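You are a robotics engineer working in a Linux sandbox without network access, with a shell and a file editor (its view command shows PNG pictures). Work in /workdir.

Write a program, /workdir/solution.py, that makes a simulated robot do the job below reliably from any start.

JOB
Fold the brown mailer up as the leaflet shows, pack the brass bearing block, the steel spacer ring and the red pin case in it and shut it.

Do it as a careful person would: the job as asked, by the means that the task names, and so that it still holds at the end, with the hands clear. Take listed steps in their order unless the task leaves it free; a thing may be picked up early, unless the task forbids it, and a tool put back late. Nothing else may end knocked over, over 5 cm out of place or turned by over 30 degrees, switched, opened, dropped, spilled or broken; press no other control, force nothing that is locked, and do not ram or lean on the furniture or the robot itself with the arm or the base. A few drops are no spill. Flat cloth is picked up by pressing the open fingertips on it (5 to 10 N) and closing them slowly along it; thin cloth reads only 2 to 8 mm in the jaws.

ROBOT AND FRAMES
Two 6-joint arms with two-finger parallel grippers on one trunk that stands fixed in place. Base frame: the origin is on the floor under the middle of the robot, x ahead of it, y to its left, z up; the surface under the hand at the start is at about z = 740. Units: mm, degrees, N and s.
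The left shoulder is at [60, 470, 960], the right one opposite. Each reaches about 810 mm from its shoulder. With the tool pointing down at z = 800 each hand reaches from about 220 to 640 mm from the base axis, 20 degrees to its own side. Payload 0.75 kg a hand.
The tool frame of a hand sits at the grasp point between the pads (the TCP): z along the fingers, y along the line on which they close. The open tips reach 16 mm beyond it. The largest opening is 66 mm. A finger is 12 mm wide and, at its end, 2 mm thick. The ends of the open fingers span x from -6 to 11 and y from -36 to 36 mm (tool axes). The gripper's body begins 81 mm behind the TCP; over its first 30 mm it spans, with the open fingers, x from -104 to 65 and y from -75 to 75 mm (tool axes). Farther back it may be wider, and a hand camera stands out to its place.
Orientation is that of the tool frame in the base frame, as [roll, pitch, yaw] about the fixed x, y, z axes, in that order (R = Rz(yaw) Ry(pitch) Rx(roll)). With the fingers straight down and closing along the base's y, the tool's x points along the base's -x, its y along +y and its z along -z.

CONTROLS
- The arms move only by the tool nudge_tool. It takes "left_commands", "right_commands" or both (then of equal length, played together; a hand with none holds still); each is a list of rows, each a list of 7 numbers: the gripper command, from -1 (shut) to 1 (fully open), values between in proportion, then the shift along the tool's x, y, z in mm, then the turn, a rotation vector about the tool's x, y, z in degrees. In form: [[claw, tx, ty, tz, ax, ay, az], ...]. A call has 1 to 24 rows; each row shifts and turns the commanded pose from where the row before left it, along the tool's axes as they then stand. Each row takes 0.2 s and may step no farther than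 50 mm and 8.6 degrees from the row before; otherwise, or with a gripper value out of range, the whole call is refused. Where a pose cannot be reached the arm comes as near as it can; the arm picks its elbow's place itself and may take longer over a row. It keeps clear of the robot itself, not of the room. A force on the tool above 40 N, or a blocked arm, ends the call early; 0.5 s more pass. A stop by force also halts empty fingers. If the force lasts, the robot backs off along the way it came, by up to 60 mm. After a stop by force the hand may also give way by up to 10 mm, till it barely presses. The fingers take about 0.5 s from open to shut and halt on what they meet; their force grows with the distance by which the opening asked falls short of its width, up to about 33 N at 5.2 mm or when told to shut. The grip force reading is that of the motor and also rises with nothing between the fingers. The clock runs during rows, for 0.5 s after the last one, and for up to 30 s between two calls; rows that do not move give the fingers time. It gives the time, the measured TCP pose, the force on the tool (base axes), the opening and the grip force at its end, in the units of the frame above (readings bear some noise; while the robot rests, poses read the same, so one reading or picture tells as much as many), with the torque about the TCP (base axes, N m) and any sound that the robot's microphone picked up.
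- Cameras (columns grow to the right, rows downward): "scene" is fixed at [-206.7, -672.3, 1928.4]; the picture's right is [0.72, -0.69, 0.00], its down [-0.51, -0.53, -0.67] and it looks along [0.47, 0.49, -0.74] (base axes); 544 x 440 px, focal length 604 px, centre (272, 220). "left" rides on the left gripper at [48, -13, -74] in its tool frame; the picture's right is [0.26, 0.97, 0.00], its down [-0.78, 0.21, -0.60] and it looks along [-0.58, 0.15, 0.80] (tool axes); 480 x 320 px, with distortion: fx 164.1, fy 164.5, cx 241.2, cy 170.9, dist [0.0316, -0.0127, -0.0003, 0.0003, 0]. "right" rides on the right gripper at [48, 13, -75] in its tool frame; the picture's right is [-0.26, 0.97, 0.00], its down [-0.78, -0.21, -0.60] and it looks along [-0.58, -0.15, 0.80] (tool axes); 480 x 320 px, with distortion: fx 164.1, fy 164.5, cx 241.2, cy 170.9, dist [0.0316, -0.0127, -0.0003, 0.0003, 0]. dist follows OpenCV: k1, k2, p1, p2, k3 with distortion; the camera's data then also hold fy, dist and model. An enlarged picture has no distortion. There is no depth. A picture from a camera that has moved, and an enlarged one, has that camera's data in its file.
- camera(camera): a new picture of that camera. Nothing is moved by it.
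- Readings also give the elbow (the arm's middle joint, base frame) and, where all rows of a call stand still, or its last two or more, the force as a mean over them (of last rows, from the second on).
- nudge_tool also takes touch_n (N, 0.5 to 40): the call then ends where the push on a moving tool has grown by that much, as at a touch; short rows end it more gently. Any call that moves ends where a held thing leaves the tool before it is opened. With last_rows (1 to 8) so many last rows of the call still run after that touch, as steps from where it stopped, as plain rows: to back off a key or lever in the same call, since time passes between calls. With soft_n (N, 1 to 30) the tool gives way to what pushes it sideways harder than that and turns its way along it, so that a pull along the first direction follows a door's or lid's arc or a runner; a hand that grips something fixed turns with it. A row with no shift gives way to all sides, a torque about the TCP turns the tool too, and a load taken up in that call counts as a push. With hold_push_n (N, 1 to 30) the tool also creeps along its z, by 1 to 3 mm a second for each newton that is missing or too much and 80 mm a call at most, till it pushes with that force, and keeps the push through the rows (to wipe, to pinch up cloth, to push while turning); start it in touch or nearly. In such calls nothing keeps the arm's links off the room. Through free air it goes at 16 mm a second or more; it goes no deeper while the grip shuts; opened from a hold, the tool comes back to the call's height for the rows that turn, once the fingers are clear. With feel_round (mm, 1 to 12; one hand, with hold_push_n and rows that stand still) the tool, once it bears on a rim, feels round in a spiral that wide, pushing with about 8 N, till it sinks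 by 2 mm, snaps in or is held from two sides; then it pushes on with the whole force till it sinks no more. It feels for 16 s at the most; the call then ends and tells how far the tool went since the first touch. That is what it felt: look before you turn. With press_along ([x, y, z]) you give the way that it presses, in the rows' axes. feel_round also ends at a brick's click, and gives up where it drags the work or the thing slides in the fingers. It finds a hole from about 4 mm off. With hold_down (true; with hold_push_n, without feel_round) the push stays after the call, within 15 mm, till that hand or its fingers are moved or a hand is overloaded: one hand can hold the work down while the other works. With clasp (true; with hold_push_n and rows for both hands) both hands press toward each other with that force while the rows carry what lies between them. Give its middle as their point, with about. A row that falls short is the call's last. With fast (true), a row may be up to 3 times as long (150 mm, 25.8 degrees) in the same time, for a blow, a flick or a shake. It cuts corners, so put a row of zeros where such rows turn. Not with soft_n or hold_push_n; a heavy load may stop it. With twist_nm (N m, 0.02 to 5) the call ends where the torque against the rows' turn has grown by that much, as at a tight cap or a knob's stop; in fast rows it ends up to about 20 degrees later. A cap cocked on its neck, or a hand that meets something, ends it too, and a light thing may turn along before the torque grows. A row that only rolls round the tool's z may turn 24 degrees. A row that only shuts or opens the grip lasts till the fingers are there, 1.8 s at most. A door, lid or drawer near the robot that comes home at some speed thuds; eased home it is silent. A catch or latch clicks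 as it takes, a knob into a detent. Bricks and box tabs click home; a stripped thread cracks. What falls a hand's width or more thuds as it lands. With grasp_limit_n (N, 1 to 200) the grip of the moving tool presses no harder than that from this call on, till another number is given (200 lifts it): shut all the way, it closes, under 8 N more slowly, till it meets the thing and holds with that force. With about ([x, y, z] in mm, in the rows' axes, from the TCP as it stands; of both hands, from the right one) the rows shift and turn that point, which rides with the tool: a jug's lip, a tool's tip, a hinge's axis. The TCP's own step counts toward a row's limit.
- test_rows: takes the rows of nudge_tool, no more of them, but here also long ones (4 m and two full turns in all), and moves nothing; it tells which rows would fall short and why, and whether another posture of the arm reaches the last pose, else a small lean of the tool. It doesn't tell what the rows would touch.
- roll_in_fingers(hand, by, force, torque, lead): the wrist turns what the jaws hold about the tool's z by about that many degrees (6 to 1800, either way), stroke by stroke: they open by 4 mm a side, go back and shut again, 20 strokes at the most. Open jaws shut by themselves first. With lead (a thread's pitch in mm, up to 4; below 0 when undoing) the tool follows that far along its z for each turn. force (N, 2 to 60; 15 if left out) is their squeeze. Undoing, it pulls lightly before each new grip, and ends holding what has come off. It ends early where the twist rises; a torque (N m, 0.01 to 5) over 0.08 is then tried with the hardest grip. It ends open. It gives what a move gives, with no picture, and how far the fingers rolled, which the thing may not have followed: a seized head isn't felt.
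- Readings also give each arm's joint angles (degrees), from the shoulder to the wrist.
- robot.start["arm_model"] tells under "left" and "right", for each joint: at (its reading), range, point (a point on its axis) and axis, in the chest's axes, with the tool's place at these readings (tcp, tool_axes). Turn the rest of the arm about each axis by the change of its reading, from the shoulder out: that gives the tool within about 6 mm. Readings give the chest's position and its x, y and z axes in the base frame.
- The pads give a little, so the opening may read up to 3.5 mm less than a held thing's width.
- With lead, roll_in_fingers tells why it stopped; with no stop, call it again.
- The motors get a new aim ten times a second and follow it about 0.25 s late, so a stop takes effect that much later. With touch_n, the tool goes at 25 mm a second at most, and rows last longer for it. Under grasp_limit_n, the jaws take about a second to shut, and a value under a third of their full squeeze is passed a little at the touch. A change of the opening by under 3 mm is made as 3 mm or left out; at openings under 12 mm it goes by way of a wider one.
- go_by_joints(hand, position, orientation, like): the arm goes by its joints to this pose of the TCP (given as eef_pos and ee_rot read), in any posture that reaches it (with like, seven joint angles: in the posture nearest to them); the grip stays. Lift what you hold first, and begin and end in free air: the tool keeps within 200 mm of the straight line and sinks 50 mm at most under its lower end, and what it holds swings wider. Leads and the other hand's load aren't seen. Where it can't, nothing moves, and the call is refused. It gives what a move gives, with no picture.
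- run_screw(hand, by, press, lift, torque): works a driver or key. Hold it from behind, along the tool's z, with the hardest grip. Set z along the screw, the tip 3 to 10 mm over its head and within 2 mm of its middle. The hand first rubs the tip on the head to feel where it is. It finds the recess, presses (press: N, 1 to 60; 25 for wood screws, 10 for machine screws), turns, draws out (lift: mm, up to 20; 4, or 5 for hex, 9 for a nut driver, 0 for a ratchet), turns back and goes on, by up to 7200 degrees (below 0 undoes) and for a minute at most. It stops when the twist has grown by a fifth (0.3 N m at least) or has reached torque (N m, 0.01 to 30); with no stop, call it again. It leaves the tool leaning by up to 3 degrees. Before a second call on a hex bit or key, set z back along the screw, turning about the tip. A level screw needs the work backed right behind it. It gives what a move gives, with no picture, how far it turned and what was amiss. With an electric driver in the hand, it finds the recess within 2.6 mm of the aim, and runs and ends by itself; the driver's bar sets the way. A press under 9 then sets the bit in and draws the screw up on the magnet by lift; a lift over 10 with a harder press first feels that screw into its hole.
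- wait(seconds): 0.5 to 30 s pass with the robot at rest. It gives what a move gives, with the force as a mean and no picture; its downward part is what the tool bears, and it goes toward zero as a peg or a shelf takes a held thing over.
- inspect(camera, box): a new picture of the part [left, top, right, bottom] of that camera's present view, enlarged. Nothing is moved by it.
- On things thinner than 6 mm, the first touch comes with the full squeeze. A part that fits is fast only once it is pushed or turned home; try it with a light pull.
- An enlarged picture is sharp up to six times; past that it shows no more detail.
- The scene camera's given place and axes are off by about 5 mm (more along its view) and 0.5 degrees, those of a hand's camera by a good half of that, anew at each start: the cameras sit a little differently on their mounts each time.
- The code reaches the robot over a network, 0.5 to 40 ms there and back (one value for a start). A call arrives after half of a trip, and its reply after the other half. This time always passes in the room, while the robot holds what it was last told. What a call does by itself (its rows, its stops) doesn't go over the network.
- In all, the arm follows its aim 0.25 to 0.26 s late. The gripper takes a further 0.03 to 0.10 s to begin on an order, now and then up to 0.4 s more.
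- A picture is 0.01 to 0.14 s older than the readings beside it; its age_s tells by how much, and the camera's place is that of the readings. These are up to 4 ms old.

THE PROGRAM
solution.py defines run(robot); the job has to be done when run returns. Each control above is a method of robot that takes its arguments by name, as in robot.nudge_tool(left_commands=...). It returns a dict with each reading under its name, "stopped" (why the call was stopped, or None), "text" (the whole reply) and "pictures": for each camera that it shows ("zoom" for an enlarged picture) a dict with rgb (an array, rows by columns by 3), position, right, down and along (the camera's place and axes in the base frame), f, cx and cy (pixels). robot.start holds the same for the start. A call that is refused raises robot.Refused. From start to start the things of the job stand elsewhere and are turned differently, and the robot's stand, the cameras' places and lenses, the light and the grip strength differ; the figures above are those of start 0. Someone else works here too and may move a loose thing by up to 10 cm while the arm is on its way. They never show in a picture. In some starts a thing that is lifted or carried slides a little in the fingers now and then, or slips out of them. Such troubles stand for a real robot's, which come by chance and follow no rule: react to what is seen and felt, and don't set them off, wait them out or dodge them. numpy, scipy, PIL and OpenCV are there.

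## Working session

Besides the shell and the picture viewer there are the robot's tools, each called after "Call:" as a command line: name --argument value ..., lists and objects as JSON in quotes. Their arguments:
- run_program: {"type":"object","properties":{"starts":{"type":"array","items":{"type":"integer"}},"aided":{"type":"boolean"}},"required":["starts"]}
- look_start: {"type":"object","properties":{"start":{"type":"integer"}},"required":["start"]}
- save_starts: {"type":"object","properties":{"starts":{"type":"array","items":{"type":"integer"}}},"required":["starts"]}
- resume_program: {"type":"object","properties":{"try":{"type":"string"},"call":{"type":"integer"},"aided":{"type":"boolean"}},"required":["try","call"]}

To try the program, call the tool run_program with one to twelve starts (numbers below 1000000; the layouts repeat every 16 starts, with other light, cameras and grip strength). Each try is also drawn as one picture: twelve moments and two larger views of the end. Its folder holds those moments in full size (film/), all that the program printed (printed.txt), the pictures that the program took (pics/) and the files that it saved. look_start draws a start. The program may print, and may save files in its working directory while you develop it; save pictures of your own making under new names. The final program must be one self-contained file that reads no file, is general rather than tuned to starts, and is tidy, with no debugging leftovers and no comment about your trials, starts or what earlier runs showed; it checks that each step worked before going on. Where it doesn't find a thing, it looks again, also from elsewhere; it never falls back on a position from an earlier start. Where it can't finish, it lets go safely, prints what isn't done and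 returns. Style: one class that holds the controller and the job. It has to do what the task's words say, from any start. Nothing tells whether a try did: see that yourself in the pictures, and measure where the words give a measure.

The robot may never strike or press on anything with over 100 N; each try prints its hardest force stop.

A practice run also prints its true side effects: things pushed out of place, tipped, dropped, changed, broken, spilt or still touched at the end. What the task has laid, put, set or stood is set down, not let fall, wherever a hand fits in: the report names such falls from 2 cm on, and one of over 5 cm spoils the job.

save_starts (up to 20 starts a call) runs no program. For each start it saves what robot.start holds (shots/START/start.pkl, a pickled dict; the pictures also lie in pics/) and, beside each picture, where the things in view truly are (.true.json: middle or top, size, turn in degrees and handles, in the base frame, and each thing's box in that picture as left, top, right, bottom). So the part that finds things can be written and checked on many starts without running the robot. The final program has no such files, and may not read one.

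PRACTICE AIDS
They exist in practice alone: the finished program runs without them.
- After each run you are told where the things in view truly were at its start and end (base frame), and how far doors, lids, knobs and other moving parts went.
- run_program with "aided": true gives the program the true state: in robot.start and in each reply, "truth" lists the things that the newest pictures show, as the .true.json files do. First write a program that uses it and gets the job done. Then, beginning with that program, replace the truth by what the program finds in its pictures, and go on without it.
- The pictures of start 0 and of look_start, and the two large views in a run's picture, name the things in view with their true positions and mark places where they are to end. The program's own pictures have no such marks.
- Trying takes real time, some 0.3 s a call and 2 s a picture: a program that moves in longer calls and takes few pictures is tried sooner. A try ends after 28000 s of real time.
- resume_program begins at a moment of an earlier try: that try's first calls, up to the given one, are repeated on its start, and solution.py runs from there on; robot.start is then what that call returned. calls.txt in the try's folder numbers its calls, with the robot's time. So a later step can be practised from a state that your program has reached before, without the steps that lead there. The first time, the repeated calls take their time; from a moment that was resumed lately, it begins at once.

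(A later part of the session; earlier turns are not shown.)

```bash
cd /workdir && cat src/e_pack.py src/f_lid.py src/g_work.py src/wrap.py; cat final.py ed.py sm.sh dev/all.py
```

```text
    # --------------------------------------------------------------- packing

    def on_item(self, place, lean, tilt=0, height=0):
        """The pose that grips an item at a place; the wrist leans back along the item and tilts to its side."""
        x, y, yaw = place
        return (frame(rotation(yaw * Z), (x, y, TABLE + 5 + height)) @ turn(X, tilt) @ turn(Y, -lean)
                @ frame(np.diag([1.0, -1, -1])))

    def reaches(self, hand, *poses):
        """Whether the arm reaches poses with some room left in its joints."""
        try:
            found = np.array([self.posture(hand, pose) for pose in poses])
        except Trouble:
            return False
        low, high = self.arm[hand]["range"].T
        return np.minimum(found - low, high - found).min() > 5 and found[:, 4].min() > 15 and np.ptp(found, axis=0).max() < 60

    def choose_grip(self, hand, name):
        """The reachable way of gripping an item that is nearest to the one for packing: its turn, lean and tilt."""
        x, y, yaw = self.items[name]
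        turns = range(0, 360, 20) if name == RING else (0, 180)
        ways = [(spin, lean, tilt) for spin in turns for lean in (LEAN, 0, -16, 30, -30, 37, -37)
                for tilt in ((0,) if name == RING else (0, 10, -10, 20, -20))]
        for spin, lean, tilt in sorted(ways, key=lambda w: abs(w[1] - LEAN) / 2 + abs(w[1]) / 3 + 5 * abs(w[2]) - cos(yaw + w[0] + 50 * SIDE[hand])):
            if self.reaches(hand, *(self.on_item((x, y, yaw + spin), lean, tilt, height) for height in (0, HOVER))):
                return spin, lean, tilt
        raise Trouble(f"the {name} is out of reach")

    def find(self, name, hand=None):
        """Look for an item with a hand that is near it, then from more and more other places."""
        for rise in (0, 80) if hand else ():
            self.let_go(hand, height=rise)
            if self.spot(name, self.view(hand)):
                return
        self.retire(*HANDS)
        if self.spot(name, *self.table_views()) or self.spot(name, *self.overlook()):
            return
        for stance in (((450, 330, 1000), 90, 80, 90), ((340, 90, 1000), 120, 70, 60), ((330, 330, 980), 90, 75, 180)):
            for hand in HANDS:
                self.swing(hand, self.pose(hand, *stance, np.eye(4)))
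                found = self.spot(name, self.view(hand))
                self.swing(hand, self.standby(hand))
                if found:
                    return
        raise Trouble(f"the {name} is not to be seen")

    def nearest_hand(self, name):
        return "left" if self.items[name][1] > self.shape["y"] else "right"

    def pick(self, hand, name):
        """Take an item up, looking at it on the way down; gives the grip's lean and tilt."""
        def seen(plan):
            """The item's place, turned as the plan, if it still lies near that."""
            self.find(name, hand)
            x, y, yaw = self.items[name]
            place = np.array([x, y, plan[2] + (name != RING) * ((yaw - plan[2] + 90) % 180 - 90)])
            if np.abs(place - plan).max() < 22 and self.aim[hand][2, 3] < TABLE + HOVER + 20:
                return place

        for _ in range(6):
            spin, lean, tilt = self.choose_grip(hand, name)
            place = self.items[name] + (0, 0, spin)
            self.travel({hand: self.on_item(place, lean, tilt, HOVER + 50)}, {hand: 66})
            for height in (HOVER, 24):
                self.move({hand: self.on_item(place, lean, tilt, height)})
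                place = seen(place)
                if place is None:
                    break
            else:
                self.move({hand: self.on_item(place, lean, tilt, 22)})
                self.settle(hand, within=1.5)
                self.move({hand: self.on_item(place, lean, tilt, 0.6 * abs(tilt))}, mm=12)
                self.show('down', hand)
                if (self.where(hand) - self.aim[hand])[2, 3] < 7:
                    self.move({}, {hand: 0}, rest=3, grasp_limit_n=200)
                    if self.holds(hand):
                        self.load = name
                        self.move({hand: self.on_item(place, lean, tilt, 22)}, mm=16)
                        return lean, tilt
                    self.move({}, {hand: 66}, rest=1)
                self.let_go(hand, height=HOVER)
                self.find(name, hand)
            if self.aim[hand][2, 3] < TABLE + HOVER + 40:
                self.let_go(hand, height=50)
        raise Trouble(f"the {name} could not be picked up")

    def holds(self, hand):
        return self.now[hand + "_grip_width"] > 11

    def put(self, hand, place, lean, tilt, floor, opening, above):
        """Set the carried item down and leave it."""
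        self.move({hand: self.on_item(place, lean, tilt, floor + 12)}, mm=24)
        self.move({hand: self.on_item(place, lean, tilt, floor - 1 + 0.3 * abs(tilt))}, mm=6)
        self.show('set', hand)
        self.items[self.load], self.load = np.array(place, float), None
        self.move({}, {hand: opening}, rest=1)
        self.move({hand: self.on_item(place, lean, tilt, above)})

    def park(self, hand, lean, tilt):
        """Set the carried item down at the table's side, turned so that it can be packed from there."""
        name = self.load
        others = [self.items[other][:2] for other in ITEMS if other != name]
        spots = [np.array([x, SIDE[hand] * 435]) for x in (470, 380, 550, 320)]
        spot = max(spots, key=lambda spot: min(120, *(np.linalg.norm(spot - other) for other in others)))
        place = min(([*spot, flip - 40 * SIDE[hand]] for flip in (0, 180)),
                    key=lambda place: abs(self.posture(hand, self.on_item(place, lean, tilt, 22))[5] - self.goal[hand][5]))
        self.travel({hand: self.on_item(place, lean, tilt, 32)})
        self.put(hand, place, lean, tilt, 0, 66, HOVER)
        self.find(name, hand)
        self.let_go(hand, height=50)

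    def set_aside(self, name):
        """See to it that an item lies clear of the room which the folding needs."""
        hand = self.nearest_hand(name)
        if abs(self.items[name][1]) < 395:
            self.park(hand, *self.pick(hand, name))
            self.travel({hand: self.standby(hand)})
        if abs(self.items[name][1]) < 395:
            raise Trouble(f"the {name} is still in the way")

    def is_packed(self, name):
        return (np.abs(carry(np.linalg.inv(self.box), (*self.items[name][:2], 0))[:2]) < (62, 97)).all()

    def pack(self, name, x, y):
        """Put an item on the mailer's floor."""
        def over(x, y, height):
            return self.on_item([*carry(self.box, (x, y, 0))[:2], self.shape["yaw"]], LEAN, 0, height)

        if self.is_packed(name):
            return
        hand = self.nearest_hand(name)
        s = SIDE[hand]
        grip = self.pick(hand, name)
        if grip != (LEAN, 0):
            self.park(hand, *grip)
            self.pick(hand, name)
        self.move({hand: self.shifted(hand, s * Y * max(0, 340 - s * (self.aim[hand][1, 3] - self.shape["y"])))})
        self.travel({hand: over(x - 10, 330 * s, 30)})
        self.move({hand: [over(x - 14, 250 * s, 40), over(x - 14, 180 * s, 96), over(x - 14, y, 96), over(x, y, 96)]})
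        self.settle(hand, within=2)
        self.show('over', hand)
        self.put(hand, [*carry(self.box, (x, y, 0))[:2], self.shape["yaw"]], LEAN, 0, CARD, ITEMS[name][1] + 9, 100)
        self.move({}, {hand: 66}, rest=1)
        seen = self.spot(name, self.view(hand))
        self.move({hand: [over(x - 14, y, 110), over(x - 14, 300 * s, 110)]}, mm=42)
        self.retire(hand)
        if not seen:
            self.find(name)
        if not self.is_packed(name):
            raise Trouble(f"the {name} is not in the mailer")

    # -------------------------------------------------------------------- lid

    def on_tuck(self, hand, angle, y=72):
        """The pose in which a hand pinches the tuck from the side, with the tuck at an angle."""
        bent = folded("tuck", self.shape["back"], self.shape["lid"], angle)
        return self.pose(hand, (308, y, CARD / 2), 90, 0, -90, self.box @ bent)

    def bend_tuck(self, hand):
        """Crease the tuck, no farther than square: what is left of its spring will keep the lid shut."""
        self.reach({hand: self.on_tuck(hand, self.shape["tuck"], 180)}, 40)
        self.move({hand: self.on_tuck(hand, self.shape["tuck"])}, mm=24)
        self.move({}, {hand: 0}, rest=3, grasp_limit_n=200)
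        self.peek('scene'); self.show('pinch', hand)
        self.move({hand: [self.on_tuck(hand, angle) for angle in np.linspace(self.shape["tuck"], 108, 6)]}, rest=5)
        self.peek('scene'); self.show('bent', hand)
        self.move({hand: [self.on_tuck(hand, angle) for angle in (90, 70, 52)]})
        self.move({}, {hand: 40}, rest=1)
        self.move({hand: self.on_tuck(hand, 52, 180)})
        self.shape["tuck"] = 50
        self.look(lid=5, tuck=10)
        self.require("tuck", 30)

    def bend_wing(self, hand):
        """Crease a wing: pinch it from above and turn the hand about the crease."""
        def pinch(angle, back=0):
            bent = folded(hand + " wing", self.shape["back"], self.shape["lid"], angle)
            return self.pose(hand, (226, 144, CARD / 2), 35, 0, 90, self.box @ bent) @ frame(origin=-back * Z)

        start = self.shape[hand + " wing"]
        self.reach({hand: pinch(start, 55)}, 36)
        self.move({hand: pinch(start)}, mm=20)
        self.move({}, {hand: 0}, rest=3, grasp_limit_n=200)
        self.peek('scene'); self.show('pinch', hand)
        self.move({hand: [pinch(angle) for angle in np.linspace(start, 110, 8)]}, degrees=5, rest=10)
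        self.peek('scene'); self.show('bent', hand)
        self.move({hand: [pinch(angle) for angle in (95, 75, 56)]}, degrees=5)
        self.move({}, {hand: 30}, rest=1)
        self.move({hand: pinch(56, 60)})
        self.shape[hand + " wing"] = 55
        self.look(lid=4, **{hand + " wing": 10})
        self.require(hand + " wing", 35)

    def enter_wings(self):
        """Push both wings past square with one finger of each hand, and lower the lid with the other till they are inside."""
        def pose(hand, lid, x, y, z, tilt, opening):
            rear = self.pose(hand, (x, y, z), 80, -tilt, -90, self.box @ folded("lid", self.shape["back"], lid))
            return rear @ frame(origin=opening / 2 * np.sign(rear[:3, 1] @ self.box[:3, :3] @ (-1, 0, -1)) * Y)

        def follow(*steps):
            self.move({hand: [pose(hand, *step) for step in steps] for hand in HANDS},
                      dict.fromkeys(HANDS, [step[-1] for step in steps]), mm=11)

        lid = self.shape["lid"]
        self.reach({hand: pose(hand, lid, 232, 194, -37, 0, 60) for hand in HANDS}, 60)
        follow((lid, 232, 147, -39, 0, 60), (lid, 232, 124, -25, 0, 60), (lid, 232, 99, -15, 0, 58), (lid, 232, 78, -2, 0, 43))
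        self.peek('scene'); self.show('wings', *HANDS)
        follow(*[(angle, 232, 78, 0, 0, 42) for angle in np.linspace(lid, 48, 5)[1:]])
        self.peek('scene'); self.show('down', *HANDS)
        follow((51, 238, 78, 0, 20, 42), (55, 244, 80, 0, 38, 42), (63, 244, 80, 0, 38, 42), (71, 244, 80, 0, 38, 42))
        self.peek('scene'); self.show('down', *HANDS)
        self.snap()
        self.call("wait", seconds=4)
        follow((55, 244, 80, 0, 38, 42), (40, 244, 84, 0, 38, 42), (35, 244, 150, -40, 38, 42))
        self.shape.update({"lid": 38, "left wing": 88, "right wing": 88})
        self.look(lid=16, tuck=8, **{hand + " wing": 6 for hand in HANDS})
        self.require("lid", 30)
        for hand in HANDS:
            self.require(hand + " wing", 78)

    def shut_lid(self):
        """With one hand bearing on a side wall, let the other steer the tuck behind the front wall and press the lid home."""
        def fingers(point, finger, elevation, opening):
            pose = self.pose("left", point, 180, elevation, -90)
            return pose @ frame(origin=finger * opening / 2 * np.sign(pose[2, 1]) * Y)

        def on_tuck(lid, tuck, radius, elevation, opening):
            return fingers(carry(folded("tuck", 90, lid, tuck), (268.8 + radius, 15, -1)), 1, elevation, opening)

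        def on_top(lid, elevation=64, opening=66, off=1):
            return fingers(carry(folded("lid", 90, lid), (240, 15, -off)), -1, elevation, opening)

        def steer(pose, *steps, mm=7):
            self.move({"left": [pose(*step) for step in steps]}, {"left": [step[-1] for step in steps]}, mm=mm)
            self.peek('scene'); self.show('tuck', *HANDS)
            self.snap(150)

        lid = self.shape["lid"] - 2
        self.reach({"left": frame(origin=20 * Z) @ on_tuck(lid, 25, 48, 62, 66)}, 66)
        self.hold("right", -66, 101, 30, force=6, above=20, height=75, azimuth=100)
        self.peek('scene'); self.show('hold', 'right')
        steer(on_tuck, (lid, 30, 48, 64, 66), (lid, 62, 49, 68, 66), ((lid + 44) / 2, 78, 50, 70, 66), (45, 95, 52, 68, 66), (46, 114, 52, 64, 60))
        self.glance("right")
        steer(on_tuck, (46, 114, 52, 64, 60), (53, 114, 47, 57, 52), (60, 113, 43, 50, 48), (68, 111, 36, 46, 46))
        steer(on_top, (73, 56, 46), (77, 66, 54), mm=3)
        self.withdraw("right", 60)
        steer(on_top, (83, 66, 62), (90, 64, 66), mm=5)
        self.move({"left": on_top(91)}, pushes={"left": -5 * Z})
        self.peek('scene'); self.show('press', 'left')
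        self.call("wait", seconds=10)
        self.move({"left": [on_top(90), on_top(90, off=70)]})
        self.shape.update(lid=88, tuck=92)
        self.look(lid=30, tuck=10)
        self.require("lid", 85)

    # -------------------------------------------------------------- whole job

    def centre_blank(self):
        for _ in range(4):
            self.look()
            if max(abs(self.shape["x"] - 285), abs(self.shape["y"]) / 2, 2 * abs(self.shape["yaw"])) < 9:
                return
            self.slide(285, 0, 0)
        raise Trouble("the blank does not slide into place")

    def back_off(self):
        """Set down what is carried, let go of the mailer and take the hands away."""
        self.load = None
        for hand in HANDS:
            width = self.now[hand + "_grip_width"]
            if width > 1.5 and self.grip[hand] == 0:
                self.release(hand, min(66, width + 25))
            if np.linalg.norm((self.aim[hand] - self.standby(hand))[:3, 3]) > 60:
                self.withdraw(hand, 90)
        self.retire(*HANDS)

    def work(self):
        """Go through the steps; after a trouble, back off, look at everything again and repeat the step."""
        steps = self.steps()
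        for number, (what, step, *arguments) in enumerate(steps):
            if self.skip(number): continue
            for attempt in range(ATTEMPTS):
                try:
                    if attempt:
                        self.back_off()
                        if number:
                            self.look(**self.free_hinges())
                    step(*arguments)
                    break
                except (Trouble, self.robot.Refused) as trouble:
                    print(f"Could not {what}: {trouble}")
                    self.debug(number)
            else:
                print("Not done:", ", ".join(what for what, *_ in steps[number:]))
                try:
                    self.back_off()
                except (Trouble, self.robot.Refused) as trouble:
                    print(f"Could not take the hands away: {trouble}")
                return
            self.mark(number)
        print("The mailer is folded, packed and shut.")

    def steps(self):
        """The job's steps in their order: what each does, its method and that method's arguments."""
        return ([("find the things", self.survey)]
                + [(f"set the {name} aside", self.set_aside, name) for name in ITEMS]
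                + [("centre the blank", self.centre_blank), ("raise the back wall", self.raise_back),
                   ("raise the front wall", self.raise_front)]
                + [(f"fold the {hand} ears in", self.fold_ears, hand) for hand in HANDS[::-1]]
                + [(f"fold the {hand} side wall", self.fold_side, hand) for hand in HANDS]
                + [("seat the side walls", self.seat_sides)]
                + [(f"pack the {name}", self.pack, name, *place) for name, place in PLACES.items()]
                + [("bend the tuck", self.bend_tuck, "left")]
                + [(f"bend the {hand} wing", self.bend_wing, hand) for hand in HANDS]
                + [("put the wings in", self.enter_wings), ("shut the lid", self.shut_lid)])

import pickle, sys, traceback
np.set_printoptions(precision=1,suppress=True,linewidth=250)
_LOG=open('log.txt','w') if not REPLICA else sys.stdout
def print(*a):
    _LOG.write(' '.join(str(x) for x in a)+'\n'); _LOG.flush()
TRUE={'front wall':'front','back wall':'back','lid':'lid','tuck flap':'tuck'}
SHORT={'front':'F','back':'B','lid':'lid','tuck':'tk'}
for _s in HANDS:
    for _n,_m,_k in (('outer wall','outer','O'),('wall top','top','T'),('inner wall','inner','I'),('front ear','front ear','fe'),('back ear','back ear','be'),('lid wing','wing','w')):
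        TRUE[_s+' '+_n]=_s+' '+_m; SHORT[_s+' '+_m]=_s[0]+_k
class Dev(Packer):
    VERB=1; clicks=0
    def __init__(s,robot):
        key=(round(robot.start.get('time',-1),1),)+tuple(np.round(robot.start.get('left_eef_pos',[0])))
        s.marks={}; s.views=[]
        if STATES:
            k=min(STATES,key=lambda k:np.abs(np.array(k[1:])-key[1:]).sum()+abs(k[0]-key[0])); s.__dict__.update(pickle.loads(STATES[k])); s.robot=robot; s.now=robot.start
            s.overview['rgb']=np.zeros(s.overview['rgb'],np.uint8)
            if 'push' not in s.__dict__: s.push={h:np.zeros(3) for h in HANDS}; s.strain={h:np.zeros(6) for h in HANDS}
        else:
            s.n=0; s.true={}; s.things={}; s.tch={}; s.tilt=0; s.miss=0; s.stage='start'; super().__init__(robot); s.note(robot.start)
    def note(s,r):
        for k,v in r.get('touched',{}).items():
            if '_fing' not in k[0] or k[1].startswith(('left_','right_')):
                if s.__dict__.setdefault('hits',{}).get(k,-9)<s.n-4: print('   HIT',s.n,s.caller(),k,round(v,1))
                s.hits[k]=s.n
            else: s.tch[k]=max(v,s.tch.get(k,0))
        for t in r.get('truth') or []:
            n=t['name']
            if n=='brown mailer': s.true.update(x=t['centre'][0],y=t['centre'][1],yaw=(t['yaw']+90+180)%360-180); s.tilt=t['tilt']; s.lift=t['centre'][2]-741.4
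            elif n.startswith('brown mailer ') and 'now' in t: s.true[TRUE[n[13:]]]=t['now']
            elif 'centre' in t:
                o=s.things.get(n); s.things[n]=t
                if o and n!=s.__dict__.get('load') and np.linalg.norm(np.subtract(o['centre'],t['centre']))>(12 if n in ITEMS else 2) and s.VERB: print('   MOVED',s.n,n[:5],o['centre'],t['centre'],t['yaw'],t['tilt'])
        if r.get('stopped'): print('STOPPED',r['stopped'][:150])
        if s.VERB>2 and 'left_eef_pos' in r: print('TEXT',{k:v for k,v in r.items() if not k.startswith(('left_','right_','truth','pictures','chest','text'))},r['text'][:r['text'].find('left_eef_pos')][:600])
        for k in r:
            if not k.startswith(('left_','right_','truth','pictures','chest','text','time','stopped','touched','arm_model','taken')) and 'times;' not in k and 'joints allow' not in k and 'stops so' not in k: print('   NOTE',s.n,k,str(r[k])[:150])
    def caller(s): return '>'.join(f'{f.name}:{f.lineno}' for f in traceback.extract_stack()[:-3] if f.name not in ('<module>','run','runsim','experiment','move','call','note'))
    def note_miss(s,hand,miss): s.miss=max(s.miss,miss)
    def call(s,c,**a):
        r=super().call(c,**a); s.n+=1; s.note(r); return r
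    def mark(s,name):
        if type(name) is int: s.done=name+1; name=str(name)
        s.call('wait',seconds=.5); s.stage=name
        if REPLICA: print('MARK',name,s.n); return
        d={k:v for k,v in s.__dict__.items() if k not in ('robot','marks','now','views')}; d['overview']=dict(d['overview'],rgb=d['overview']['rgb'].shape)
        s.marks[name]=(s.n,(round(s.now['time'],1),)+tuple(float(v) for v in np.round(s.now['left_eef_pos'])),pickle.dumps(d)); pickle.dump(s.marks,open('marks.pkl','wb')); print('MARK',name,s.n,'t',s.now['time'])
    def fmt(s,d,every=False):
        old=s.__dict__.setdefault('shown',{}); ks=[k for k in HINGES if abs(d.get(k,0)-(0 if every else old.get(k,0)))>1.5]; old.update({k:d.get(k,0) for k in ks})
        return ' '.join(f'{SHORT[k]}{d[k]:.0f}' for k in ks)
    def show(s,tag,*hands):
        o=f'{s.n:3d} {tag:9s}'; B=np.linalg.inv(s.box)
        for h in hands:
            p=carry(B,s.where(h)[:3,3]); o+=f" {h[0]}{p.round().astype(int)} e{p-carry(B,s.aim[h][:3,3])} f{np.round(B[:3,:3]@s.now[h+'_contact_force']).astype(int)} g{s.now[h+'_grip_width']:.0f}".replace('  ',' ').replace('[ ','[')
            if s.VERB>1: o+=f" q{s.read_angles(h).round().astype(int)}".replace('  ',' ').replace('  ',' ').replace('[ ','[')
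        if 'x' in s.true:
            c=carry(B,[s.true['x'],s.true['y'],0]); o+=f" box({c[0]:.0f},{c[1]:.0f},{s.true['yaw']-s.shape['yaw']:.0f})"+(f' tilt{s.tilt:.0f}' if s.tilt>1.5 else '')+' '+s.fmt(s.true,tag=='all')
        if s.miss>1: o+=f' MISS{s.miss:.0f}'
        if s.tch and s.VERB>1: o+='\n        '+' '.join(f"{k[0][0]}{k[0][k[0].find('_'):]}>{k[1]}:{v:.1f}" for k,v in s.tch.items())
        s.tch={}; s.miss=0; print(o)
    def snap(s,half=200,at=(0,0,40)):
        if not REPLICA: s.view('scene',carry(s.box,at),half)
    def peek(s,*cams):
        if not REPLICA:
            for c in cams: s.call('camera',camera=c)
    def misfit(s,*a): s.mf=super().misfit(*a); return s.mf
    def fit_mailer(s,views,**k):
        s.mf=9; r=super().fit_mailer(views,**k); d=dict(zip({'x':0,'y':0,'yaw':0}|k,s.doubt))
        print(f'{s.n:3d} fit {s.mf:.2f}',' '.join(f"{SHORT.get(n,n)} {s.shape[n]:.0f}({s.shape[n]-s.true.get(n,np.nan):+.0f}"+(f"~{d[n]:.0f})" if d[n]>1.5 else ")") for n in d))
        if not r or s.mf>0.12: pickle.dump(dict(views=[dict(camera=v['camera'],lens=v['lens'],rgb=v['rgb'],eye=s.eye(v),cast=s.cast[v['camera']]) for v in views],shape=s.shape,true=s.true),open(f'fit{s.n:03d}.pkl','wb'))
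        return r
    def true_item(s,n): t=s.things[n]; return np.array([*t['centre'][:2],t['yaw']],float)
    def keep(s,view,tag):
        s.kept=s.__dict__.get('kept',0)+1
        pickle.dump(dict(tag=tag,camera=view['camera'],lens=view['lens'],rgb=view['rgb'],eye=s.eye(view),cast=s.cast[view['camera']],things=s.things,true=s.true),open(f'view{s.n:03d}.pkl','wb'))
    def spot(s,name,*views):
        if REPLICA: s.items[name]=s.true_item(name); return True
        r=super().spot(name,*views); t=s.things.get(name)
        if not r:
            for v in views[-1:]: s.keep(v,name)
        if t and (not r or np.abs((s.items[name]-s.true_item(name))[:2]).max()>9 or t['tilt']>5): print('   spot',s.n,name[:5],r,s.items.get(name),t['centre'],t['yaw'],t['tilt'])
        return r
    def skip(s,k): return k<s.__dict__.get('done',0) or k>s.last or (REPLICA and k==0)
    def debug(s,k):
        e=sys.exc_info()[1]; print('TROUBLE',k,'@',[f'{f.name}:{f.lineno}' for f in traceback.extract_tb(e.__traceback__)][1:4]); s.peek('scene'); s.show('all',*HANDS); s.snap()
    def chain_steps(s,last=99,tries=3):
        global ATTEMPTS
        ATTEMPTS=tries; s.last=last; s.work()
        s.peek('scene'); s.show('all'); print('END',*[(n[:5],carry(np.linalg.inv(s.box),s.things[n]['centre']).round().tolist(),s.things[n]['tilt']) for n in ITEMS if n in s.things])
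    if REPLICA:
        def survey(s):
            s.shape.update(s.true); s.items={n:s.true_item(n) for n in ITEMS}
            for h in HANDS: s.swing(h,s.standby(h))
        def view(s,*a): pass
        def glance(s,*a,**k): s.shape.update(s.true); return {n:.1 for n in s.shape}
        def look(s,*a,**k):
            s.retire(*HANDS); s.shape.update(s.true); return {n:.1 for n in s.shape}
def run(robot):
    b=Dev(robot)
    try: experiment(b)
    except Exception: print(traceback.format_exc()[-900:])
    print('time',b.now['time'])
    return b if REPLICA else None
"""Build the clean solution from src/ (dev hooks stripped)."""
import glob,re,sys
s=''.join(open(p).read() for p in sorted(glob.glob('src/[a-y]_*.py')))
s=s.replace("    def note_miss(self, hand, miss):\n        pass\n\n","")
s=re.sub(r"^ *(self\.(peek|show|snap|note_miss|debug|mark)\(.*|if self\.skip\(number\): continue)\n","",s,flags=re.M)
s=s.replace("angles, miss = self.solve(hand, self.aim[hand], self.goal[hand])","angles = self.solve(hand, self.aim[hand], self.goal[hand])[0]")
s=s.replace("x, self.doubt, count","x, _, count")
s+='''

def run(robot):
    Packer(robot).work()
'''
assert not re.search(r"self\.(peek|show|snap|note_miss|debug|mark|skip|doubt)\b",s)
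compile(s,'solution.py','exec')
open(sys.argv[1] if len(sys.argv)>1 else 'solution.py','w').write(s)
print(len(s.splitlines()),'lines')
def sub(p,a,b,n=1):
    s=open(p).read(); assert s.count(a)>=1,(p,a); open(p,'w').write(s.replace(a,b) if n==0 else s.replace(a,b,n))
def between(p,a,b,new):
    s=open(p).read(); i=s.index(a); j=s.index(b,i) if b else len(s); open(p,'w').write(s[:i]+new+s[j:])
A,B,C,D,P,L,G,W=('src/'+n for n in 'a_head.py b_arm.py c_see.py d_job.py e_pack.py f_lid.py g_work.py wrap.py'.split())
n=${1:-$(ls runs | sort | tail -1 | cut -c1-3)}
for d in runs/${n}_*; do echo "== $d last $(grep MARK $d/log.txt | tail -1)"; grep -E 'Could|Not done|mailer is|TROUBLE|STOPPED|MOVED|spot|END|Error|reach|MISS' $d/log.txt | cut -c1-${2:-210}; done
def experiment(b): b.chain_steps()
```

```bash
cd /workdir && diff src_ok3/d_job.py src/d_job.py; diff src_ok3/f_lid.py src/f_lid.py; diff src_ok3/b_arm.py src/b_arm.py; cat build.py; grep -h -E "STOPPED|NOTE" runs/057_*/log.txt | sed -E 's/[0-9]+/N/g' | sort | uniq -c | sort -rn | head -30
```

```text
5c5
<         centre = frame(origin=(np.clip(self.shape["x"], 310, 430), self.shape["y"], TABLE))
---
>         centre = frame(origin=(np.clip(self.shape["x"], 310, 430), np.clip(self.shape["y"], -70, 70), TABLE))
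183c183
<         self.hold("right", -12, 94, 44, above=30)
---
>         self.hold("right", -10, 87, 44, above=30)
222a223,226
>         def sweep(*angles):
>             self.move({"left": [on_arc(angle, 54, min(62, 44 + angle / 7)) for angle in angles]}, mm=9,
>                       pushes={"left": [angle / 50 * way(0, 90 - angle) for angle in angles]})
> 
241c245
<             self.hold("right", -25, 80, 44)
---
>             self.hold("right", -25, 77, 44)
247c251
<         self.hold("right", 28, 94, 44, force=14)
---
>         self.hold("right", 28, 80, 44, force=14)
249,252c253,260
<         sweep = [(angle, 54, min(62, 44 + angle / 7)) for angle in (25, 50, 80, 110, 130, 150) if angle > self.shape["front"] - 25]
<         self.move({"left": [on_arc(*step) for step in sweep]}, mm=9, pushes={"left": [1.5 * way(0, 90 - step[0]) for step in sweep]})
<         self.peek('scene'); self.show('148', *HANDS)
<         self.call("wait", seconds=14)
---
>         sweep(*[angle for angle in (25, 50, 80, 110, 132) if angle > self.shape["front"] - 25])
>         self.show('132', *HANDS)
>         self.shape["front"] = 122
>         self.glance("left")
>         sweep(140, 152)
>         self.peek('scene'); self.show('152', *HANDS)
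>         self.call("wait", seconds=30)
>         self.peek('scene'); self.show('held', *HANDS)
277c285
<         angles = np.linspace(self.shape["back"], 91, 4)
---
>         angles = np.linspace(self.shape["back"], 95, 4)
360c368
<                           on_inner(92, 50, 23, 72), on_inner(92, 80, 22, 84)]}, mm=14)
---
>                           on_inner(92, 50, 23, 66), on_inner(92, 80, 22, 68)]}, mm=14)
369,372c377,386
<         roll = ((83, 70, 84, 50), (84, 60, 84, 42), (85, 48, 86, 35), (87, 36, 93, 31), (93, 27, 101, 27))
<         clicks = self.clicks
<         self.move({hand: [self.side_pose(hand, y, z, elevation, -opening / 2) for y, z, elevation, opening in roll]},
<                   {hand: [step[3] for step in roll]}, mm=5, grasp_limit_n=200)
---
>         def roll(*steps, mm):
>             self.move({hand: [self.side_pose(hand, y, z, elevation, -opening / 2) for y, z, elevation, opening, _ in steps]},
>                       {hand: [step[3] for step in steps]}, {hand: [-step[4] * SIDE[hand] * Y for step in steps]},
>                       mm=mm, grasp_limit_n=200)
> 
>         roll((79, 76, 68, 50, 1), (79, 74, 68, 32, 3), mm=2.5)
>         self.peek('scene'); self.show('closed', hand)
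>         roll((81, 64, 74, 30, 4), (82, 50, 84, 28, 4), mm=5)
>         self.peek('scene'); self.show('half', hand)
>         roll((86, 36, 93, 27, 3), (93, 27, 101, 27, 0), mm=5)
377c391
<             if self.clicks > clicks:
---
>             if self.clicks:
384c398
<         if self.clicks == clicks:
---
>         if not self.clicks:
402a417
>             self.clicks = 0
80,81c80,81
<         def on_top(lid, off=1):
<             return fingers(carry(folded("lid", 90, lid), (240, 15, -off)), -1, 62, 66)
---
>         def on_top(lid, elevation=64, opening=66, off=1):
>             return fingers(carry(folded("lid", 90, lid), (240, 15, -off)), -1, elevation, opening)
83,84c83,84
<         def steer(*steps):
<             self.move({"left": [on_tuck(*step) for step in steps]}, {"left": [step[4] for step in steps]}, mm=7)
---
>         def steer(pose, *steps, mm=7):
>             self.move({"left": [pose(*step) for step in steps]}, {"left": [step[-1] for step in steps]}, mm=mm)
88c88
<         lid = self.shape["lid"]
---
>         lid = self.shape["lid"] - 2
92c92
<         steer((lid, 30, 48, 64, 66), ((lid + 44) / 2, 55, 48, 68, 66), (44, 75, 50, 70, 66), (45, 95, 52, 68, 66), (46, 114, 52, 64, 60))
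---
>         steer(on_tuck, (lid, 30, 48, 64, 66), (lid, 62, 49, 68, 66), ((lid + 44) / 2, 78, 50, 70, 66), (45, 95, 52, 68, 66), (46, 114, 52, 64, 60))
94c94,95
<         steer((46, 114, 52, 64, 60), (53, 114, 47, 57, 52), (60, 113, 43, 50, 48), (68, 111, 36, 46, 46))
---
>         steer(on_tuck, (46, 114, 52, 64, 60), (53, 114, 47, 57, 52), (60, 113, 43, 50, 48), (68, 111, 36, 46, 46))
>         steer(on_top, (73, 56, 46), (77, 66, 54), mm=3)
96,97c97
<         self.move({"left": [on_top(lid) for lid in (68, 76, 83, 90)]}, {"left": 66}, mm=8)
<         self.peek('scene'); self.show('90', 'left')
---
>         steer(on_top, (83, 66, 62), (90, 64, 66), mm=5)
101c101
<         self.move({"left": [on_top(90), on_top(90, 70)]})
---
>         self.move({"left": [on_top(90), on_top(90, off=70)]})
103c103
<         self.look(lid=30)
---
>         self.look(lid=30, tuck=10)
import sys,pickle,glob
PARTS=sorted(glob.glob('src/[a-y]_*.py'))
def source(exp,states=None,replica=False):
    return ''.join(open(p).read() for p in PARTS)+f'\nSTATES={states!r}\nREPLICA={replica}\n'+open('src/wrap.py').read()+open(exp).read()
if __name__=='__main__':
    st={}
    for a in sys.argv[2:]:
        r,m=a.split(':')
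        for d in sorted(glob.glob(f'runs/{r}*')):
            M=pickle.load(open(d+'/marks.pkl','rb'))
            if m in M: n,k,blob=M[m]; st[k]=blob; print(d[5:],'call',n)
    open('solution.py','w').write(source(sys.argv[1],st or None))
     14    NOTE N heard click, click
      7    NOTE N left hand out of reach, approached as far as the arm can row N (row N: the arm can't take that pose from this posture; short by N.N mm and N.N degrees)
      6 STOPPED stopped in row N (left hand): the held thing left the tool; the commanded pose is now the measured one
      5 STOPPED stopped in row N (right hand): the held thing left the tool; the commanded pose is now the measured one
      2    NOTE N right hand out of reach, approached as far as the arm can row N (row N: the arm can't take that pose from this posture; short by N.N mm and N.N degrees)
      1 STOPPED stopped in row N (left hand): the force on the tool passed its limit at N N (the readings are from after the stop); the commanded pose is now the mea
      1    NOTE N right hand out of reach, approached as far as the arm can row N (row N: joint N at its end (N is at the shoulder); short by N.N mm and N.N degrees)
```

```bash
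cd /workdir && cat runs/057_start11/log.txt | cut -c1-220; grep -h -E "STOPPED|reach" runs/05[4-7]_*/log.txt | cut -c1-260 | sort | uniq | head -50
```

```text
  8 fit 0.00 x 299(-6) y 49(+4) yaw -2(+0)
MARK 0 24 t 21.0
 36 down      l[114 230  5] e[-0.8 0.6 0.2] f[-1 -1 3] g66 box(-2,-0,1) 
 41 set       l[146 399  4] e[0.8 1.5 0.2] f[-5 0 7] g49 box(-2,-0,1) 
MARK 1 49 t 55.0
 59 down      r[248 -328  6] e[2.6 0. 0.7] f[-7 -4 3] g66 box(-2,-0,1) 
 64 set       r[185 -471  6] e[-0.  0.7 2.2] f[-11 -1  8] g34 box(-2,-0,1) 
MARK 2 71 t 80.9
 84 down      l[243 252  4] e[-2.1 -1.4 -0.6] f[0 0 4] g66 box(-2,-0,1) 
 89 set       l[-6 392  4] e[-1.2 1.8 0.5] f[-3 2 9] g17 box(-2,-0,1) 
MARK 3 97 t 115.5
103 fit 0.00 x 307(+2) y 45(+0) yaw -3(-1)
111 slid      l[151 128 -1] e[8.4 10.  0.1] f[-2 5 2] g0 r[147 -110  2] e[3.7 7.7 0.9] f[7 8 3] g0 box(6,12,-1) 
120 fit 0.00 x 289(+1) y 3(-1) yaw 1(-1)
MARK 4 121 t 141.4
129 fit 0.00 x 287(+1) y 2(-0) yaw 1(-1)
134 edge      l[217 127  9] e[-0.6 1.  1.5] f[-9 18 -1] g66 r[217 -4  4] e[0.8 -1.2 -2.3] f[0 -10 12] g0 box(-1,0,1) lw2
135 pried     l[218 118 39] e[-0.1 2.4 -1.2] f[-1 11 -2] g66 r[218 -4  5] e[1.2 -1.2 -1.9] f[4 -2 14] g0 box(-1,0,1) lw31
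148 fit 0.00 x 287(+1) y 1(-1) yaw 1(-1) lw 9(-1)
150 28        l[194 92 94] e[8.5 11. -5.1] f[9 -1 -10] g66 r[-8 -87  5] e[0.8 0.1 0.1] f[-1 -1 20] g0 box(1,-0,-1) B19 lid8 lw19
152 pinch     l[38 81 153] e[4.6 1.3 7.9] f[1 2 -1] g2 r[-9 -87  4] e[0.4 -0.6 -0.5] f[1 1 19] g0 box(1,-1,-1) B99 lid6 lw8
156 147       l[-56 78 90] e[1.6 -1.9 8. ] f[3 -3 8] g2 box(2,-4,0) B138 lid13 lbe-2
166 fit 0.02 x 465(+1) y 11(-2) yaw 5(-1) B 78(-6) lid -0(+1)
MARK 5 167 t 227.1
179 fit 0.02 x 460(+0) y -17(-2) yaw -11(-0)
181 tipped    l[-126  22  79] e[-0.5 -0.2 1.9] f[-5 8 2] g66 r[148 -76 125] e[-0.3 1.5 1.7] f[-12 -5  5] g2 box(-3,1,1) tilt7 B62 lid-0
193 fit 0.04 x 468(+3) y -22(-4) yaw -15(-1) F 6(-4)
195 broken    l[-100  18  40] e[-6.1 -3.6 -1.6] f[-1 -2 4] g66 r[-28 -74  5] e[0.4 1.5 0. ] f[0 0 17] g0 box(-2,3,0) F22 B74
205 fit 0.06 x 476(+0) y -14(-3) yaw -14(-1) F 19(+0)
206 132       l[-7 19 60] e[-4. -2.8 0.3] f[-15  9  5] g66 r[24 -91  6] e[2.9 0.6 0.3] f[-1 -1 21] g0 box(7,3,-4) F117
208 fit 0.07 x 485(+1) y -15(-3) yaw -18(-0)
210 152       l[3 14 49] e[-6.2 -7.5 2.8] f[-20 10 10] g66 r[23 -90  6] e[3.7 0.3 0.3] f[-1 -1 19] g0 box(2,2,-1) F140 lfe-9 rfe-9
212 held      l[6 15 48] e[-3.2 -6.5 2. ] f[-4 0 8] g66 r[24 -91  6] e[4.4 0.1 -0. ] f[0 -1 20] g0 box(4,3,-2) lfe-14 rfe-14
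220 fit 0.02 x 489(+1) y -16(-3) yaw -21(-1) F 84(-1) B 73(+0)
MARK 6 221 t 326.8
228 clamp     l[-72 55 54] e[-1.2 2.7 -1.3] f[-3 3 14] g2 box(-1,5,0) F84 lfe-1 rfe-1
230 fit 0.03 x 450(+1) y 3(-2) yaw -0(-0) F 83(-1)
236 front ear r[-33 -75 17] e[4.1 -3.1 1.1] f[-7 -7 5] g0 box(-1,2,1) rfe139
243 back ear  r[36 -77 22] e[0.7 1. -0.2] f[-6 -4 5] g0 box(-1,2,1) B72 rfe82 rbe137
253 fit 0.03 x 450(+1) y 3(-2) yaw -0(-1) F 85(+2) B 73(+1) rfe 80(-2~9) rbe 79(-2~2)
MARK 7 254 t 395.8
262 clamp     r[-73 -53 53] e[-1.6 -0.9 -2.3] f[-2 0 14] g2 box(-2,3,1) rbe81
264 fit 0.03 x 449(+1) y 1(-2) yaw 0(-1) F 86(+2)
270 front ear l[-33 75 16] e[4. 3. 1.6] f[-7 5 4] g0 box(-0,2,1) lfe135
277 back ear  l[36 78 23] e[0.3 0.3 0.7] f[-9 6 4] g0 box(-0,2,1) lfe79 lbe132
287 fit 0.03 x 449(+0) y 1(-2) yaw 0(-1) F 86(+2) B 72(+1) lfe 74(-5~8) lbe 79(+1~2)
MARK 8 288 t 464.7
296 clamp     r[-65 -53 54] e[-0.4 -0.8 -1.2] f[2 1 12] g2 box(0,3,1) F92 lbe78
301 fit 0.03 x 451(+1) y 1(-2) yaw 0(-1)
303 tipped    l[-14 264 55] e[-0.4 1. -1.2] f[2 0 4] g66 r[-55 -53 76] e[0.2 -0.7 0.6] f[-8 -7 3] g2 box(2,2,-0) tilt10 
306 lowered   l[-12 224 31] e[1.6 1.3 -0. ] f[-7 2 5] g66 r[-64 -56 53] e[1. -3.2 -2.6] f[2 -1 14] g2 box(1,0,-0) lO4 lT2 lI2
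307 scoop     l[-7 218 29] e[7.1 12.9 -1.8] f[-7 9 6] g66 box(2,-1,-0) 
308 up        l[-10 74 144] e[3.7 4.8 -0.2] f[-8 7 2] g66 box(3,-1,-1) F89 lfe90 lbe91 lO90 lT9 lI8
312 fit 0.03 x 454(+0) y -2(-2) yaw -1(-0) lO 47(+0) lT 3(+1~2)
315 flat      l[0 113 75] e[6.3 3.8 5.9] f[-8 10 8] g65 box(-0,2,0) lbe97 lT46 lI27
322 fit 0.03 x 455(+0) y -7(-3) yaw -1(-0) B 72(+1) F 91(+2)
329 lid       r[56 -84 149] e[2.2 -3.7 0.8] f[8 3 3] g2 box(-4,0,-1) B90 lid5 lbe90 lT48 lI24
331 closed    l[-4 92 75] e[4.8 -1.6 6.4] f[-4 7 5] g32 box(-4,0,-1) F87 lT66 lI21
333 half      l[-3 91 61] e[6.9 -4.5 12.7] f[-6 13 11] g29 box(-3,-2,-1) lT99 lI23
STOPPED stopped in row 4 (left hand): the held thing left the tool; the commanded pose is now the measured one
336 rolled    l[-3 94 48] e[7.4 -12.3 19.1] f[3 -4 4] g26 box(-1,-4,-2) lid4 lI56
338 squeezed  l[-4 95 49] e[6.4 -12.9 21.6] f[-6 8 6] g21 box(0,-3,-1) lI63
340 back      l[-2 98 50] e[7.6 -6.1 23.3] f[4 -6 4] g12 box(0,-3,-1) lT74 lI98
342 sheared   l[-3 98 48] e[6.9 -14.6 21.3] f[-5 7 13] g18 box(0,-4,-1) lT72 lI100
344 back      l[-5 97 47] e[4.8 -6.8 20.1] f[6 -7 1] g9 box(-1,-5,-1) lT69 lI111
   NOTE 345 heard click, click
346 sheared   l[-5 99 46] e[5.3 -13.7 18.6] f[-8 9 11] g15 box(-1,-6,0) lT80 lI100
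360 fit 0.00 x 456(+1) y -14(-2) yaw -2(-0) F 90(+2) B 92(+1) lO 89(-0)
MARK 9 361 t 571.9
369 clamp     l[-63 53 56] e[1.4 1. 1.1] f[-3 2 15] g2 box(2,4,0) F90 lid0
374 fit 0.00 x 453(+1) y 1(-3) yaw -0(-0)
376 tipped    l[-57 50 77] e[1.3 0.2 0.5] f[-9 6 1] g2 r[-12 -266  60] e[3.2 -0.5 3.6] f[1 0 4] g66 box(-0,2,1) tilt9 
379 lowered   l[-66 51 56] e[1.9 0.7 0.1] f[4 -1 16] g2 r[-8 -224  36] e[5.9 -1.2 5. ] f[-6 -3 4] g66 box(-0,3,1) rO4 rT2 rI2
380 scoop     r[-8 -208  36] e[5.6 -2.9 5.4] f[-6 -3 5] g66 box(-0,4,2) rO6 rT4 rI4
381 up        r[-6 -75 153] e[7.7 -6.1 8.9] f[-8 -8 3] g66 box(1,4,2) rfe90 rbe90 rO90 rT8 rI7
385 fit 0.05 x 457(+3) y 4(-1) yaw -1(-3) rO 49(+3) rT -2(-4~2)
388 flat      r[ 3 -112  81] e[9.5 -2.7 11.3] f[-7 -9 5] g66 box(-3,1,3) rT53 rI13
395 fit 0.00 x 456(+2) y 5(-3) yaw 1(-1) B 89(+1) F 82(-7)
403 closed    r[1 -94 82] e[9.4 -0.1 13.7] f[-7 -11  4] g32 box(-2,4,1) rT64 rI8
405 half      r[2 -93 68] e[11.6 2.9 19.6] f[-6 -13  8] g29 box(-1,4,1) rT100 rI10
407 rolled    r[-4 -100  45] e[7.4 6.2 15.2] f[-4 -5 5] g26 box(-1,4,1) rI61
409 squeezed  r[-4 -98 46] e[6.1 9.6 18.5] f[-6 -9 7] g21 box(-2,4,1) rT92 rI71
411 back      r[-3 -103  46] e[6.8 0.8 18.8] f[3 6 3] g9 box(-1,4,1) rT72 rI108
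   NOTE 412 heard click, click
413 sheared   r[-2 -106  44] e[7.9 6.9 16.6] f[-5 -8 12] g15 box(-1,4,1) rT80 rI100
426 fit 0.00 x 457(+1) y 4(-3) yaw 1(-1) F 92(+2) B 90(+1) rO 94(+4)
MARK 10 427 t 662.9
433 seat      l[-11 99 75] e[-0.7 -1.3 -1.5] f[4 -3 16] g0 r[-3 -103  79] e[7. -3.5 3.4] f[5 2 16] g0 box(-1,3,1) lT90 lI90
440 fit 0.00 x 457(+1) y 4(-3) yaw 1(-1) F 92(+3) B 88(-1) lid 2(+1)
MARK 11 441 t 680.2
451 down      l[21 432  4] e[-2.2 -0.3 -0.9] f[0 -1 4] g66 box(-1,3,1) 
459 over      l[-23  6 102] e[-0.6 -1.5 0.7] f[6 -7 -2] g49 box(-1,3,1) 
461 set       l[-23  5  8] e[-0.7 -2.2 1.3] f[-1 3 5] g49 box(-5,3,1) 
MARK 12 470 t 724.4
479 down      l[-129 436  4] e[-1.  0.1 -0.8] f[0 0 2] g66 box(-6,3,1) 
485 over      l[7 55 102] e[1.6 0.7 0.5] f[-10 11 -1] g17 box(-6,3,1) 
487 set       l[8 56 8] e[3.2 1.7 1.1] f[1 -2 3] g17 box(-6,3,1) 
MARK 13 496 t 758.4
   MOVED 502 brass [477.0, -431.0, 748.0] [481.0, -483.0, 748.0] 40.0 0
   MOVED 503 brass [481.0, -483.0, 748.0] [484.0, -514.0, 748.0] 40.0 0
   spot 504 brass False [ 471.8 -430.    38. ] [484.0, -514.0, 748.0] 40.0 0
   spot 506 brass False [ 471.8 -430.    38. ] [484.0, -514.0, 748.0] 40.0 0
   spot 514 brass False [ 471.8 -430.    38. ] [484.0, -514.0, 748.0] 40.0 0
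530 down      r[13 -518  6] e[0.5 0.5 1.2] f[-9 1 9] g66 box(-6,3,1) 
537 over      r[6 -45 101] e[1.3 -0.1 -0.5] f[-11 -12 -2] g34 box(-6,3,1) 
539 set       r[7 -47  6] e[2.4 -2.2 -0.5] f[-2 -1 3] g34 box(-6,3,1) 
MARK 14 548 t 827.1
554 pinch     l[68 69 245] e[0.1 -3.  2. ] f[-8 4 2] g2 box(-6,2,1) lid-1
557 bent      l[27 68 192] e[-3.9 -4.  0.6] f[-11  4  4] g2 box(-1,3,-1) lid2 tk104 lw1
566 fit 0.00 x 457(+1) y 5(-2) yaw -1(-1) lid 4(+2) tk 50(-1)
MARK 15 567 t 856.4
573 pinch     l[61 143 163] e[2.8 -0.9 2.5] f[-6 3 1] g2 box(-1,2,1) tk51 lw8 rI99
576 bent      l[23 81 162] e[1.7 0.1 3.2] f[-3 4 3] g2 box(1,2,1) lw110
585 fit 0.00 x 458(+1) y 4(-3) yaw -1(-1) lid 4(+3) lw 57(+1)
MARK 16 586 t 880.6
592 pinch     r[64 -142 163] e[0. 2.4 2.5] f[-11 -8  0] g2 box(-1,3,1) lw56
595 bent      r[21 -80 162] e[0.5 1.5 3.3] f[-4 -10  1] g2 box(1,3,1) rw109
604 fit 0.00 x 459(+0) y 4(-3) yaw -1(-1) lid 4(+3) rw 55(-0)
MARK 17 605 t 906.0
611 wings     l[50 83 172] e[4. 5. 6.1] f[-10  6  3] g43 r[52 -85 168] e[5.8 -6.8 2.6] f[-8 -7 5] g43 box(-1,3,1) lid0 lw114 rw112
613 down      l[-9 80 128] e[2.5 2.4 4.3] f[3 1 4] g44 r[-6 -82 127] e[6. -4.4 3.2] f[3 -2 5] g41 box(-1,3,1) lid40 rw114
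   MOVED 614 brass [468.0, -39.0, 751.0] [456.0, -40.0, 751.0] -1.0 0
615 down      l[-36 93 102] e[0.9 -0.2 3.9] f[9 -3 -3] g43 r[-34 -93 102] e[2.6 -0.1 4.5] f[9 4 -3] g41 box(-13,3,-0) lid62 lw89 rw89
624 fit 0.00 x 443(-3) y 5(-2) yaw -2(-1) lid 45(+3) tk 48(-3~2) lw 87(-1~5) rw 88(-0~6)
MARK 18 625 t 938.4
635 hold      r[-64 -100  79] e[1.6 1.1 -0.4] f[6 6 6] g0 box(3,3,1) lid42
637 tuck      l[-24 13 131] e[-5.1 -2.  1.8] f[-1 0 5] g60 r[-65 -100  79] e[0.8 1.2 -0.3] f[6 6 6] g0 box(3,3,1) lid47 tk103
640 fit 0.01 x 444(-2) y 3(-4) yaw -1(+0)
642 tuck      l[-40 13 112] e[0. -2.3 9.2] f[0 -1 8] g49 r[-68 -97 78] e[0.4 0.6 -1.1] f[5 4 7] g0 box(3,4,-1) lid60
645 tuck      l[-43 10 113] e[12.5 -4.7 24.6] f[-3 7 13] g56 r[-68 -97 78] e[0.4 0.6 -1.1] f[5 4 8] g0 box(3,4,-1) F87 tk100
649 tuck      l[-40 10 106] e[23.4 -5.3 43.1] f[3 1 27] g66 r[-79 -148 120] e[-0.5 1.2 1.8] f[6 5 -6] g0 box(3,4,-1) F84 lid66 tk92
652 press     l[-40 10 105] e[23.9 -5.1 43.9] f[2 1 33] g66 box(3,4,-1) 
660 fit 0.00 x 443(-3) y 4(-2) yaw -2(-1) lid 56(+4) tk 60(+0)
Could not shut the lid: the lid panel stands at 56 degrees
TROUBLE 19 @ ['shut_lid:1374', 'require:747']
661 all       l[-5 278 201] e[-0.7 -0.2 0.6] f[0 -2 3] g66 r[19 -281 202] e[0.9 -0.2 2.3] f[3 0 -3] g66 box(3,2,1) F89 B91 lid53 tk59 lfe90 lbe90 lw88 lO90 lT89 lI90 rfe90 rbe90 rw88 rO90 rT81 rI98
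671 fit 0.00 x 447(+1) y 4(-2) yaw -2(-1) F 91(+2) B 92(+1) lid 53(+0) tk 60(+0)
682 hold      r[-66 -100  79] e[0.5 1.1 0.7] f[2 2 6] g0 box(-1,2,1) 
684 tuck      l[-25 11 133] e[-5.6 -3.9 3.3] f[-2 -1 5] g60 r[-66 -100  78] e[0.4 0.9 0.3] f[1 2 8] g0 box(-1,2,0) tk105
687 fit 0.04 x 447(+1) y 3(-3) yaw -3(-1)
689 tuck      l[-43 10 109] e[-3.2 -4.9 5.6] f[0 -2 6] g46 r[-65 -99 78] e[0.1 0.9 0.2] f[1 3 8] g0 box(-1,3,1) lid63
692 tuck      l[-53 11 96] e[2.3 -3.5 7.3] f[-6 8 3] g54 r[-65 -99 78] e[0.3 0.7 -0.1] f[2 2 7] g0 box(-1,3,1) lid72 tk102
696 tuck      l[-62 14 70] e[1.7 -1.4 6.9] f[3 -1 7] g66 r[-76 -152 121] e[-1.1 -0.5 3.4] f[6 4 -6] g0 box(-1,3,1) lid84 tk95
699 press     l[-65 16 58] e[-1.7 1.4 -2.9] f[2 -1 7] g66 box(-1,3,1) lid91 tk89
707 fit 0.00 x 447(+1) y 3(-3) yaw -3(-1) lid 85(-6) tk 90(+1)
MARK 19 708 t 1037.7
The mailer is folded, packed and shut.
709 all       box(-1,3,1) F89 B91 lid91 tk89 lfe90 lbe90 lw89 lO90 lT89 lI90 rfe90 rbe90 rw89 rO90 rT82 rI98
END ('steel', [-18.0, 9.0, 11.0], 0) ('brass', [11.0, -43.0, 11.0], 0) ('red p', [10.0, 60.0, 12.0], 0)
time 1037.7
   NOTE 244 left hand out of reach, approached as far as the arm can row 1 (row 1: the arm can't take that pose from this posture; short by 0.0 mm and 3.0 degrees)
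   NOTE 247 left hand out of reach, approached as far as the arm can row 1 (row 1: the arm can't take that pose from this posture; short by 0.0 mm and 3.0 degrees)
   NOTE 251 left hand out of reach, approached as far as the arm can row 1 (row 1: the arm can't take that pose from this posture; short by 0.0 mm and 3.0 degrees)
   NOTE 255 left hand out of reach, approached as far as the arm can row 1 (row 1: the arm can't take that pose from this posture; short by 0.0 mm and 4.0 degrees)
   NOTE 258 left hand out of reach, approached as far as the arm can row 1 (row 1: the arm can't take that pose from this posture; short by 0.0 mm and 4.0 degrees)
   NOTE 303 right hand out of reach, approached as far as the arm can row 1 (row 1: the arm can't take that pose from this posture; short by 0.0 mm and 4.0 degrees)
   NOTE 341 right hand out of reach, approached as far as the arm can row 1 (row 1: the arm can't take that pose from this posture; short by 0.0 mm and 3.0 degrees)
   NOTE 386 left hand out of reach, approached as far as the arm can row 1 (row 1: the arm can't take that pose from this posture; short by 0.0 mm and 3.0 degrees)
   NOTE 387 left hand out of reach, approached as far as the arm can row 1 (row 1: the arm can't take that pose from this posture; short by 0.0 mm and 3.0 degrees)
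   NOTE 391 left hand out of reach, approached as far as the arm can row 1 (row 1: the arm can't take that pose from this posture; short by 0.0 mm and 3.0 degrees)
   NOTE 398 left hand out of reach, approached as far as the arm can row 1 (row 1: the arm can't take that pose from this posture; short by 0.0 mm and 3.0 degrees)
   NOTE 406 left hand out of reach, approached as far as the arm can row 1 (row 1: the arm can't take that pose from this posture; short by 0.0 mm and 4.0 degrees)
   NOTE 456 right hand out of reach, approached as far as the arm can row 1 (row 1: the arm can't take that pose from this posture; short by 0.0 mm and 3.0 degrees)
   NOTE 768 right hand out of reach, approached as far as the arm can row 7 (row 7: joint 4 at its end (1 is at the shoulder); short by 10.0 mm and 5.0 degrees)
Could not raise the front wall: the left arm does not reach [ 450. -132.  940.]
Could not take the hands away: the left arm does not reach [ 450. -132.  940.]
STOPPED stopped in row 11 (left hand): the held thing left the tool; the commanded pose is now the measured one
STOPPED stopped in row 2 (left hand): the force on the tool passed its limit at 40 N (the readings are from after the stop); the commanded pose is now the mea
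STOPPED stopped in row 2 (right hand): the held thing left the tool; the commanded pose is now the measured one
STOPPED stopped in row 4 (left hand): the held thing left the tool; the commanded pose is now the measured one
STOPPED stopped in row 5 (left hand): the held thing left the tool; the commanded pose is now the measured one
STOPPED stopped in row 5 (right hand): the held thing left the tool; the commanded pose is now the measured one
STOPPED stopped in row 6 (left hand): the held thing left the tool; the commanded pose is now the measured one
TROUBLE 6 @ ['back_off:1380', 'retire:691', 'reach:687']
```

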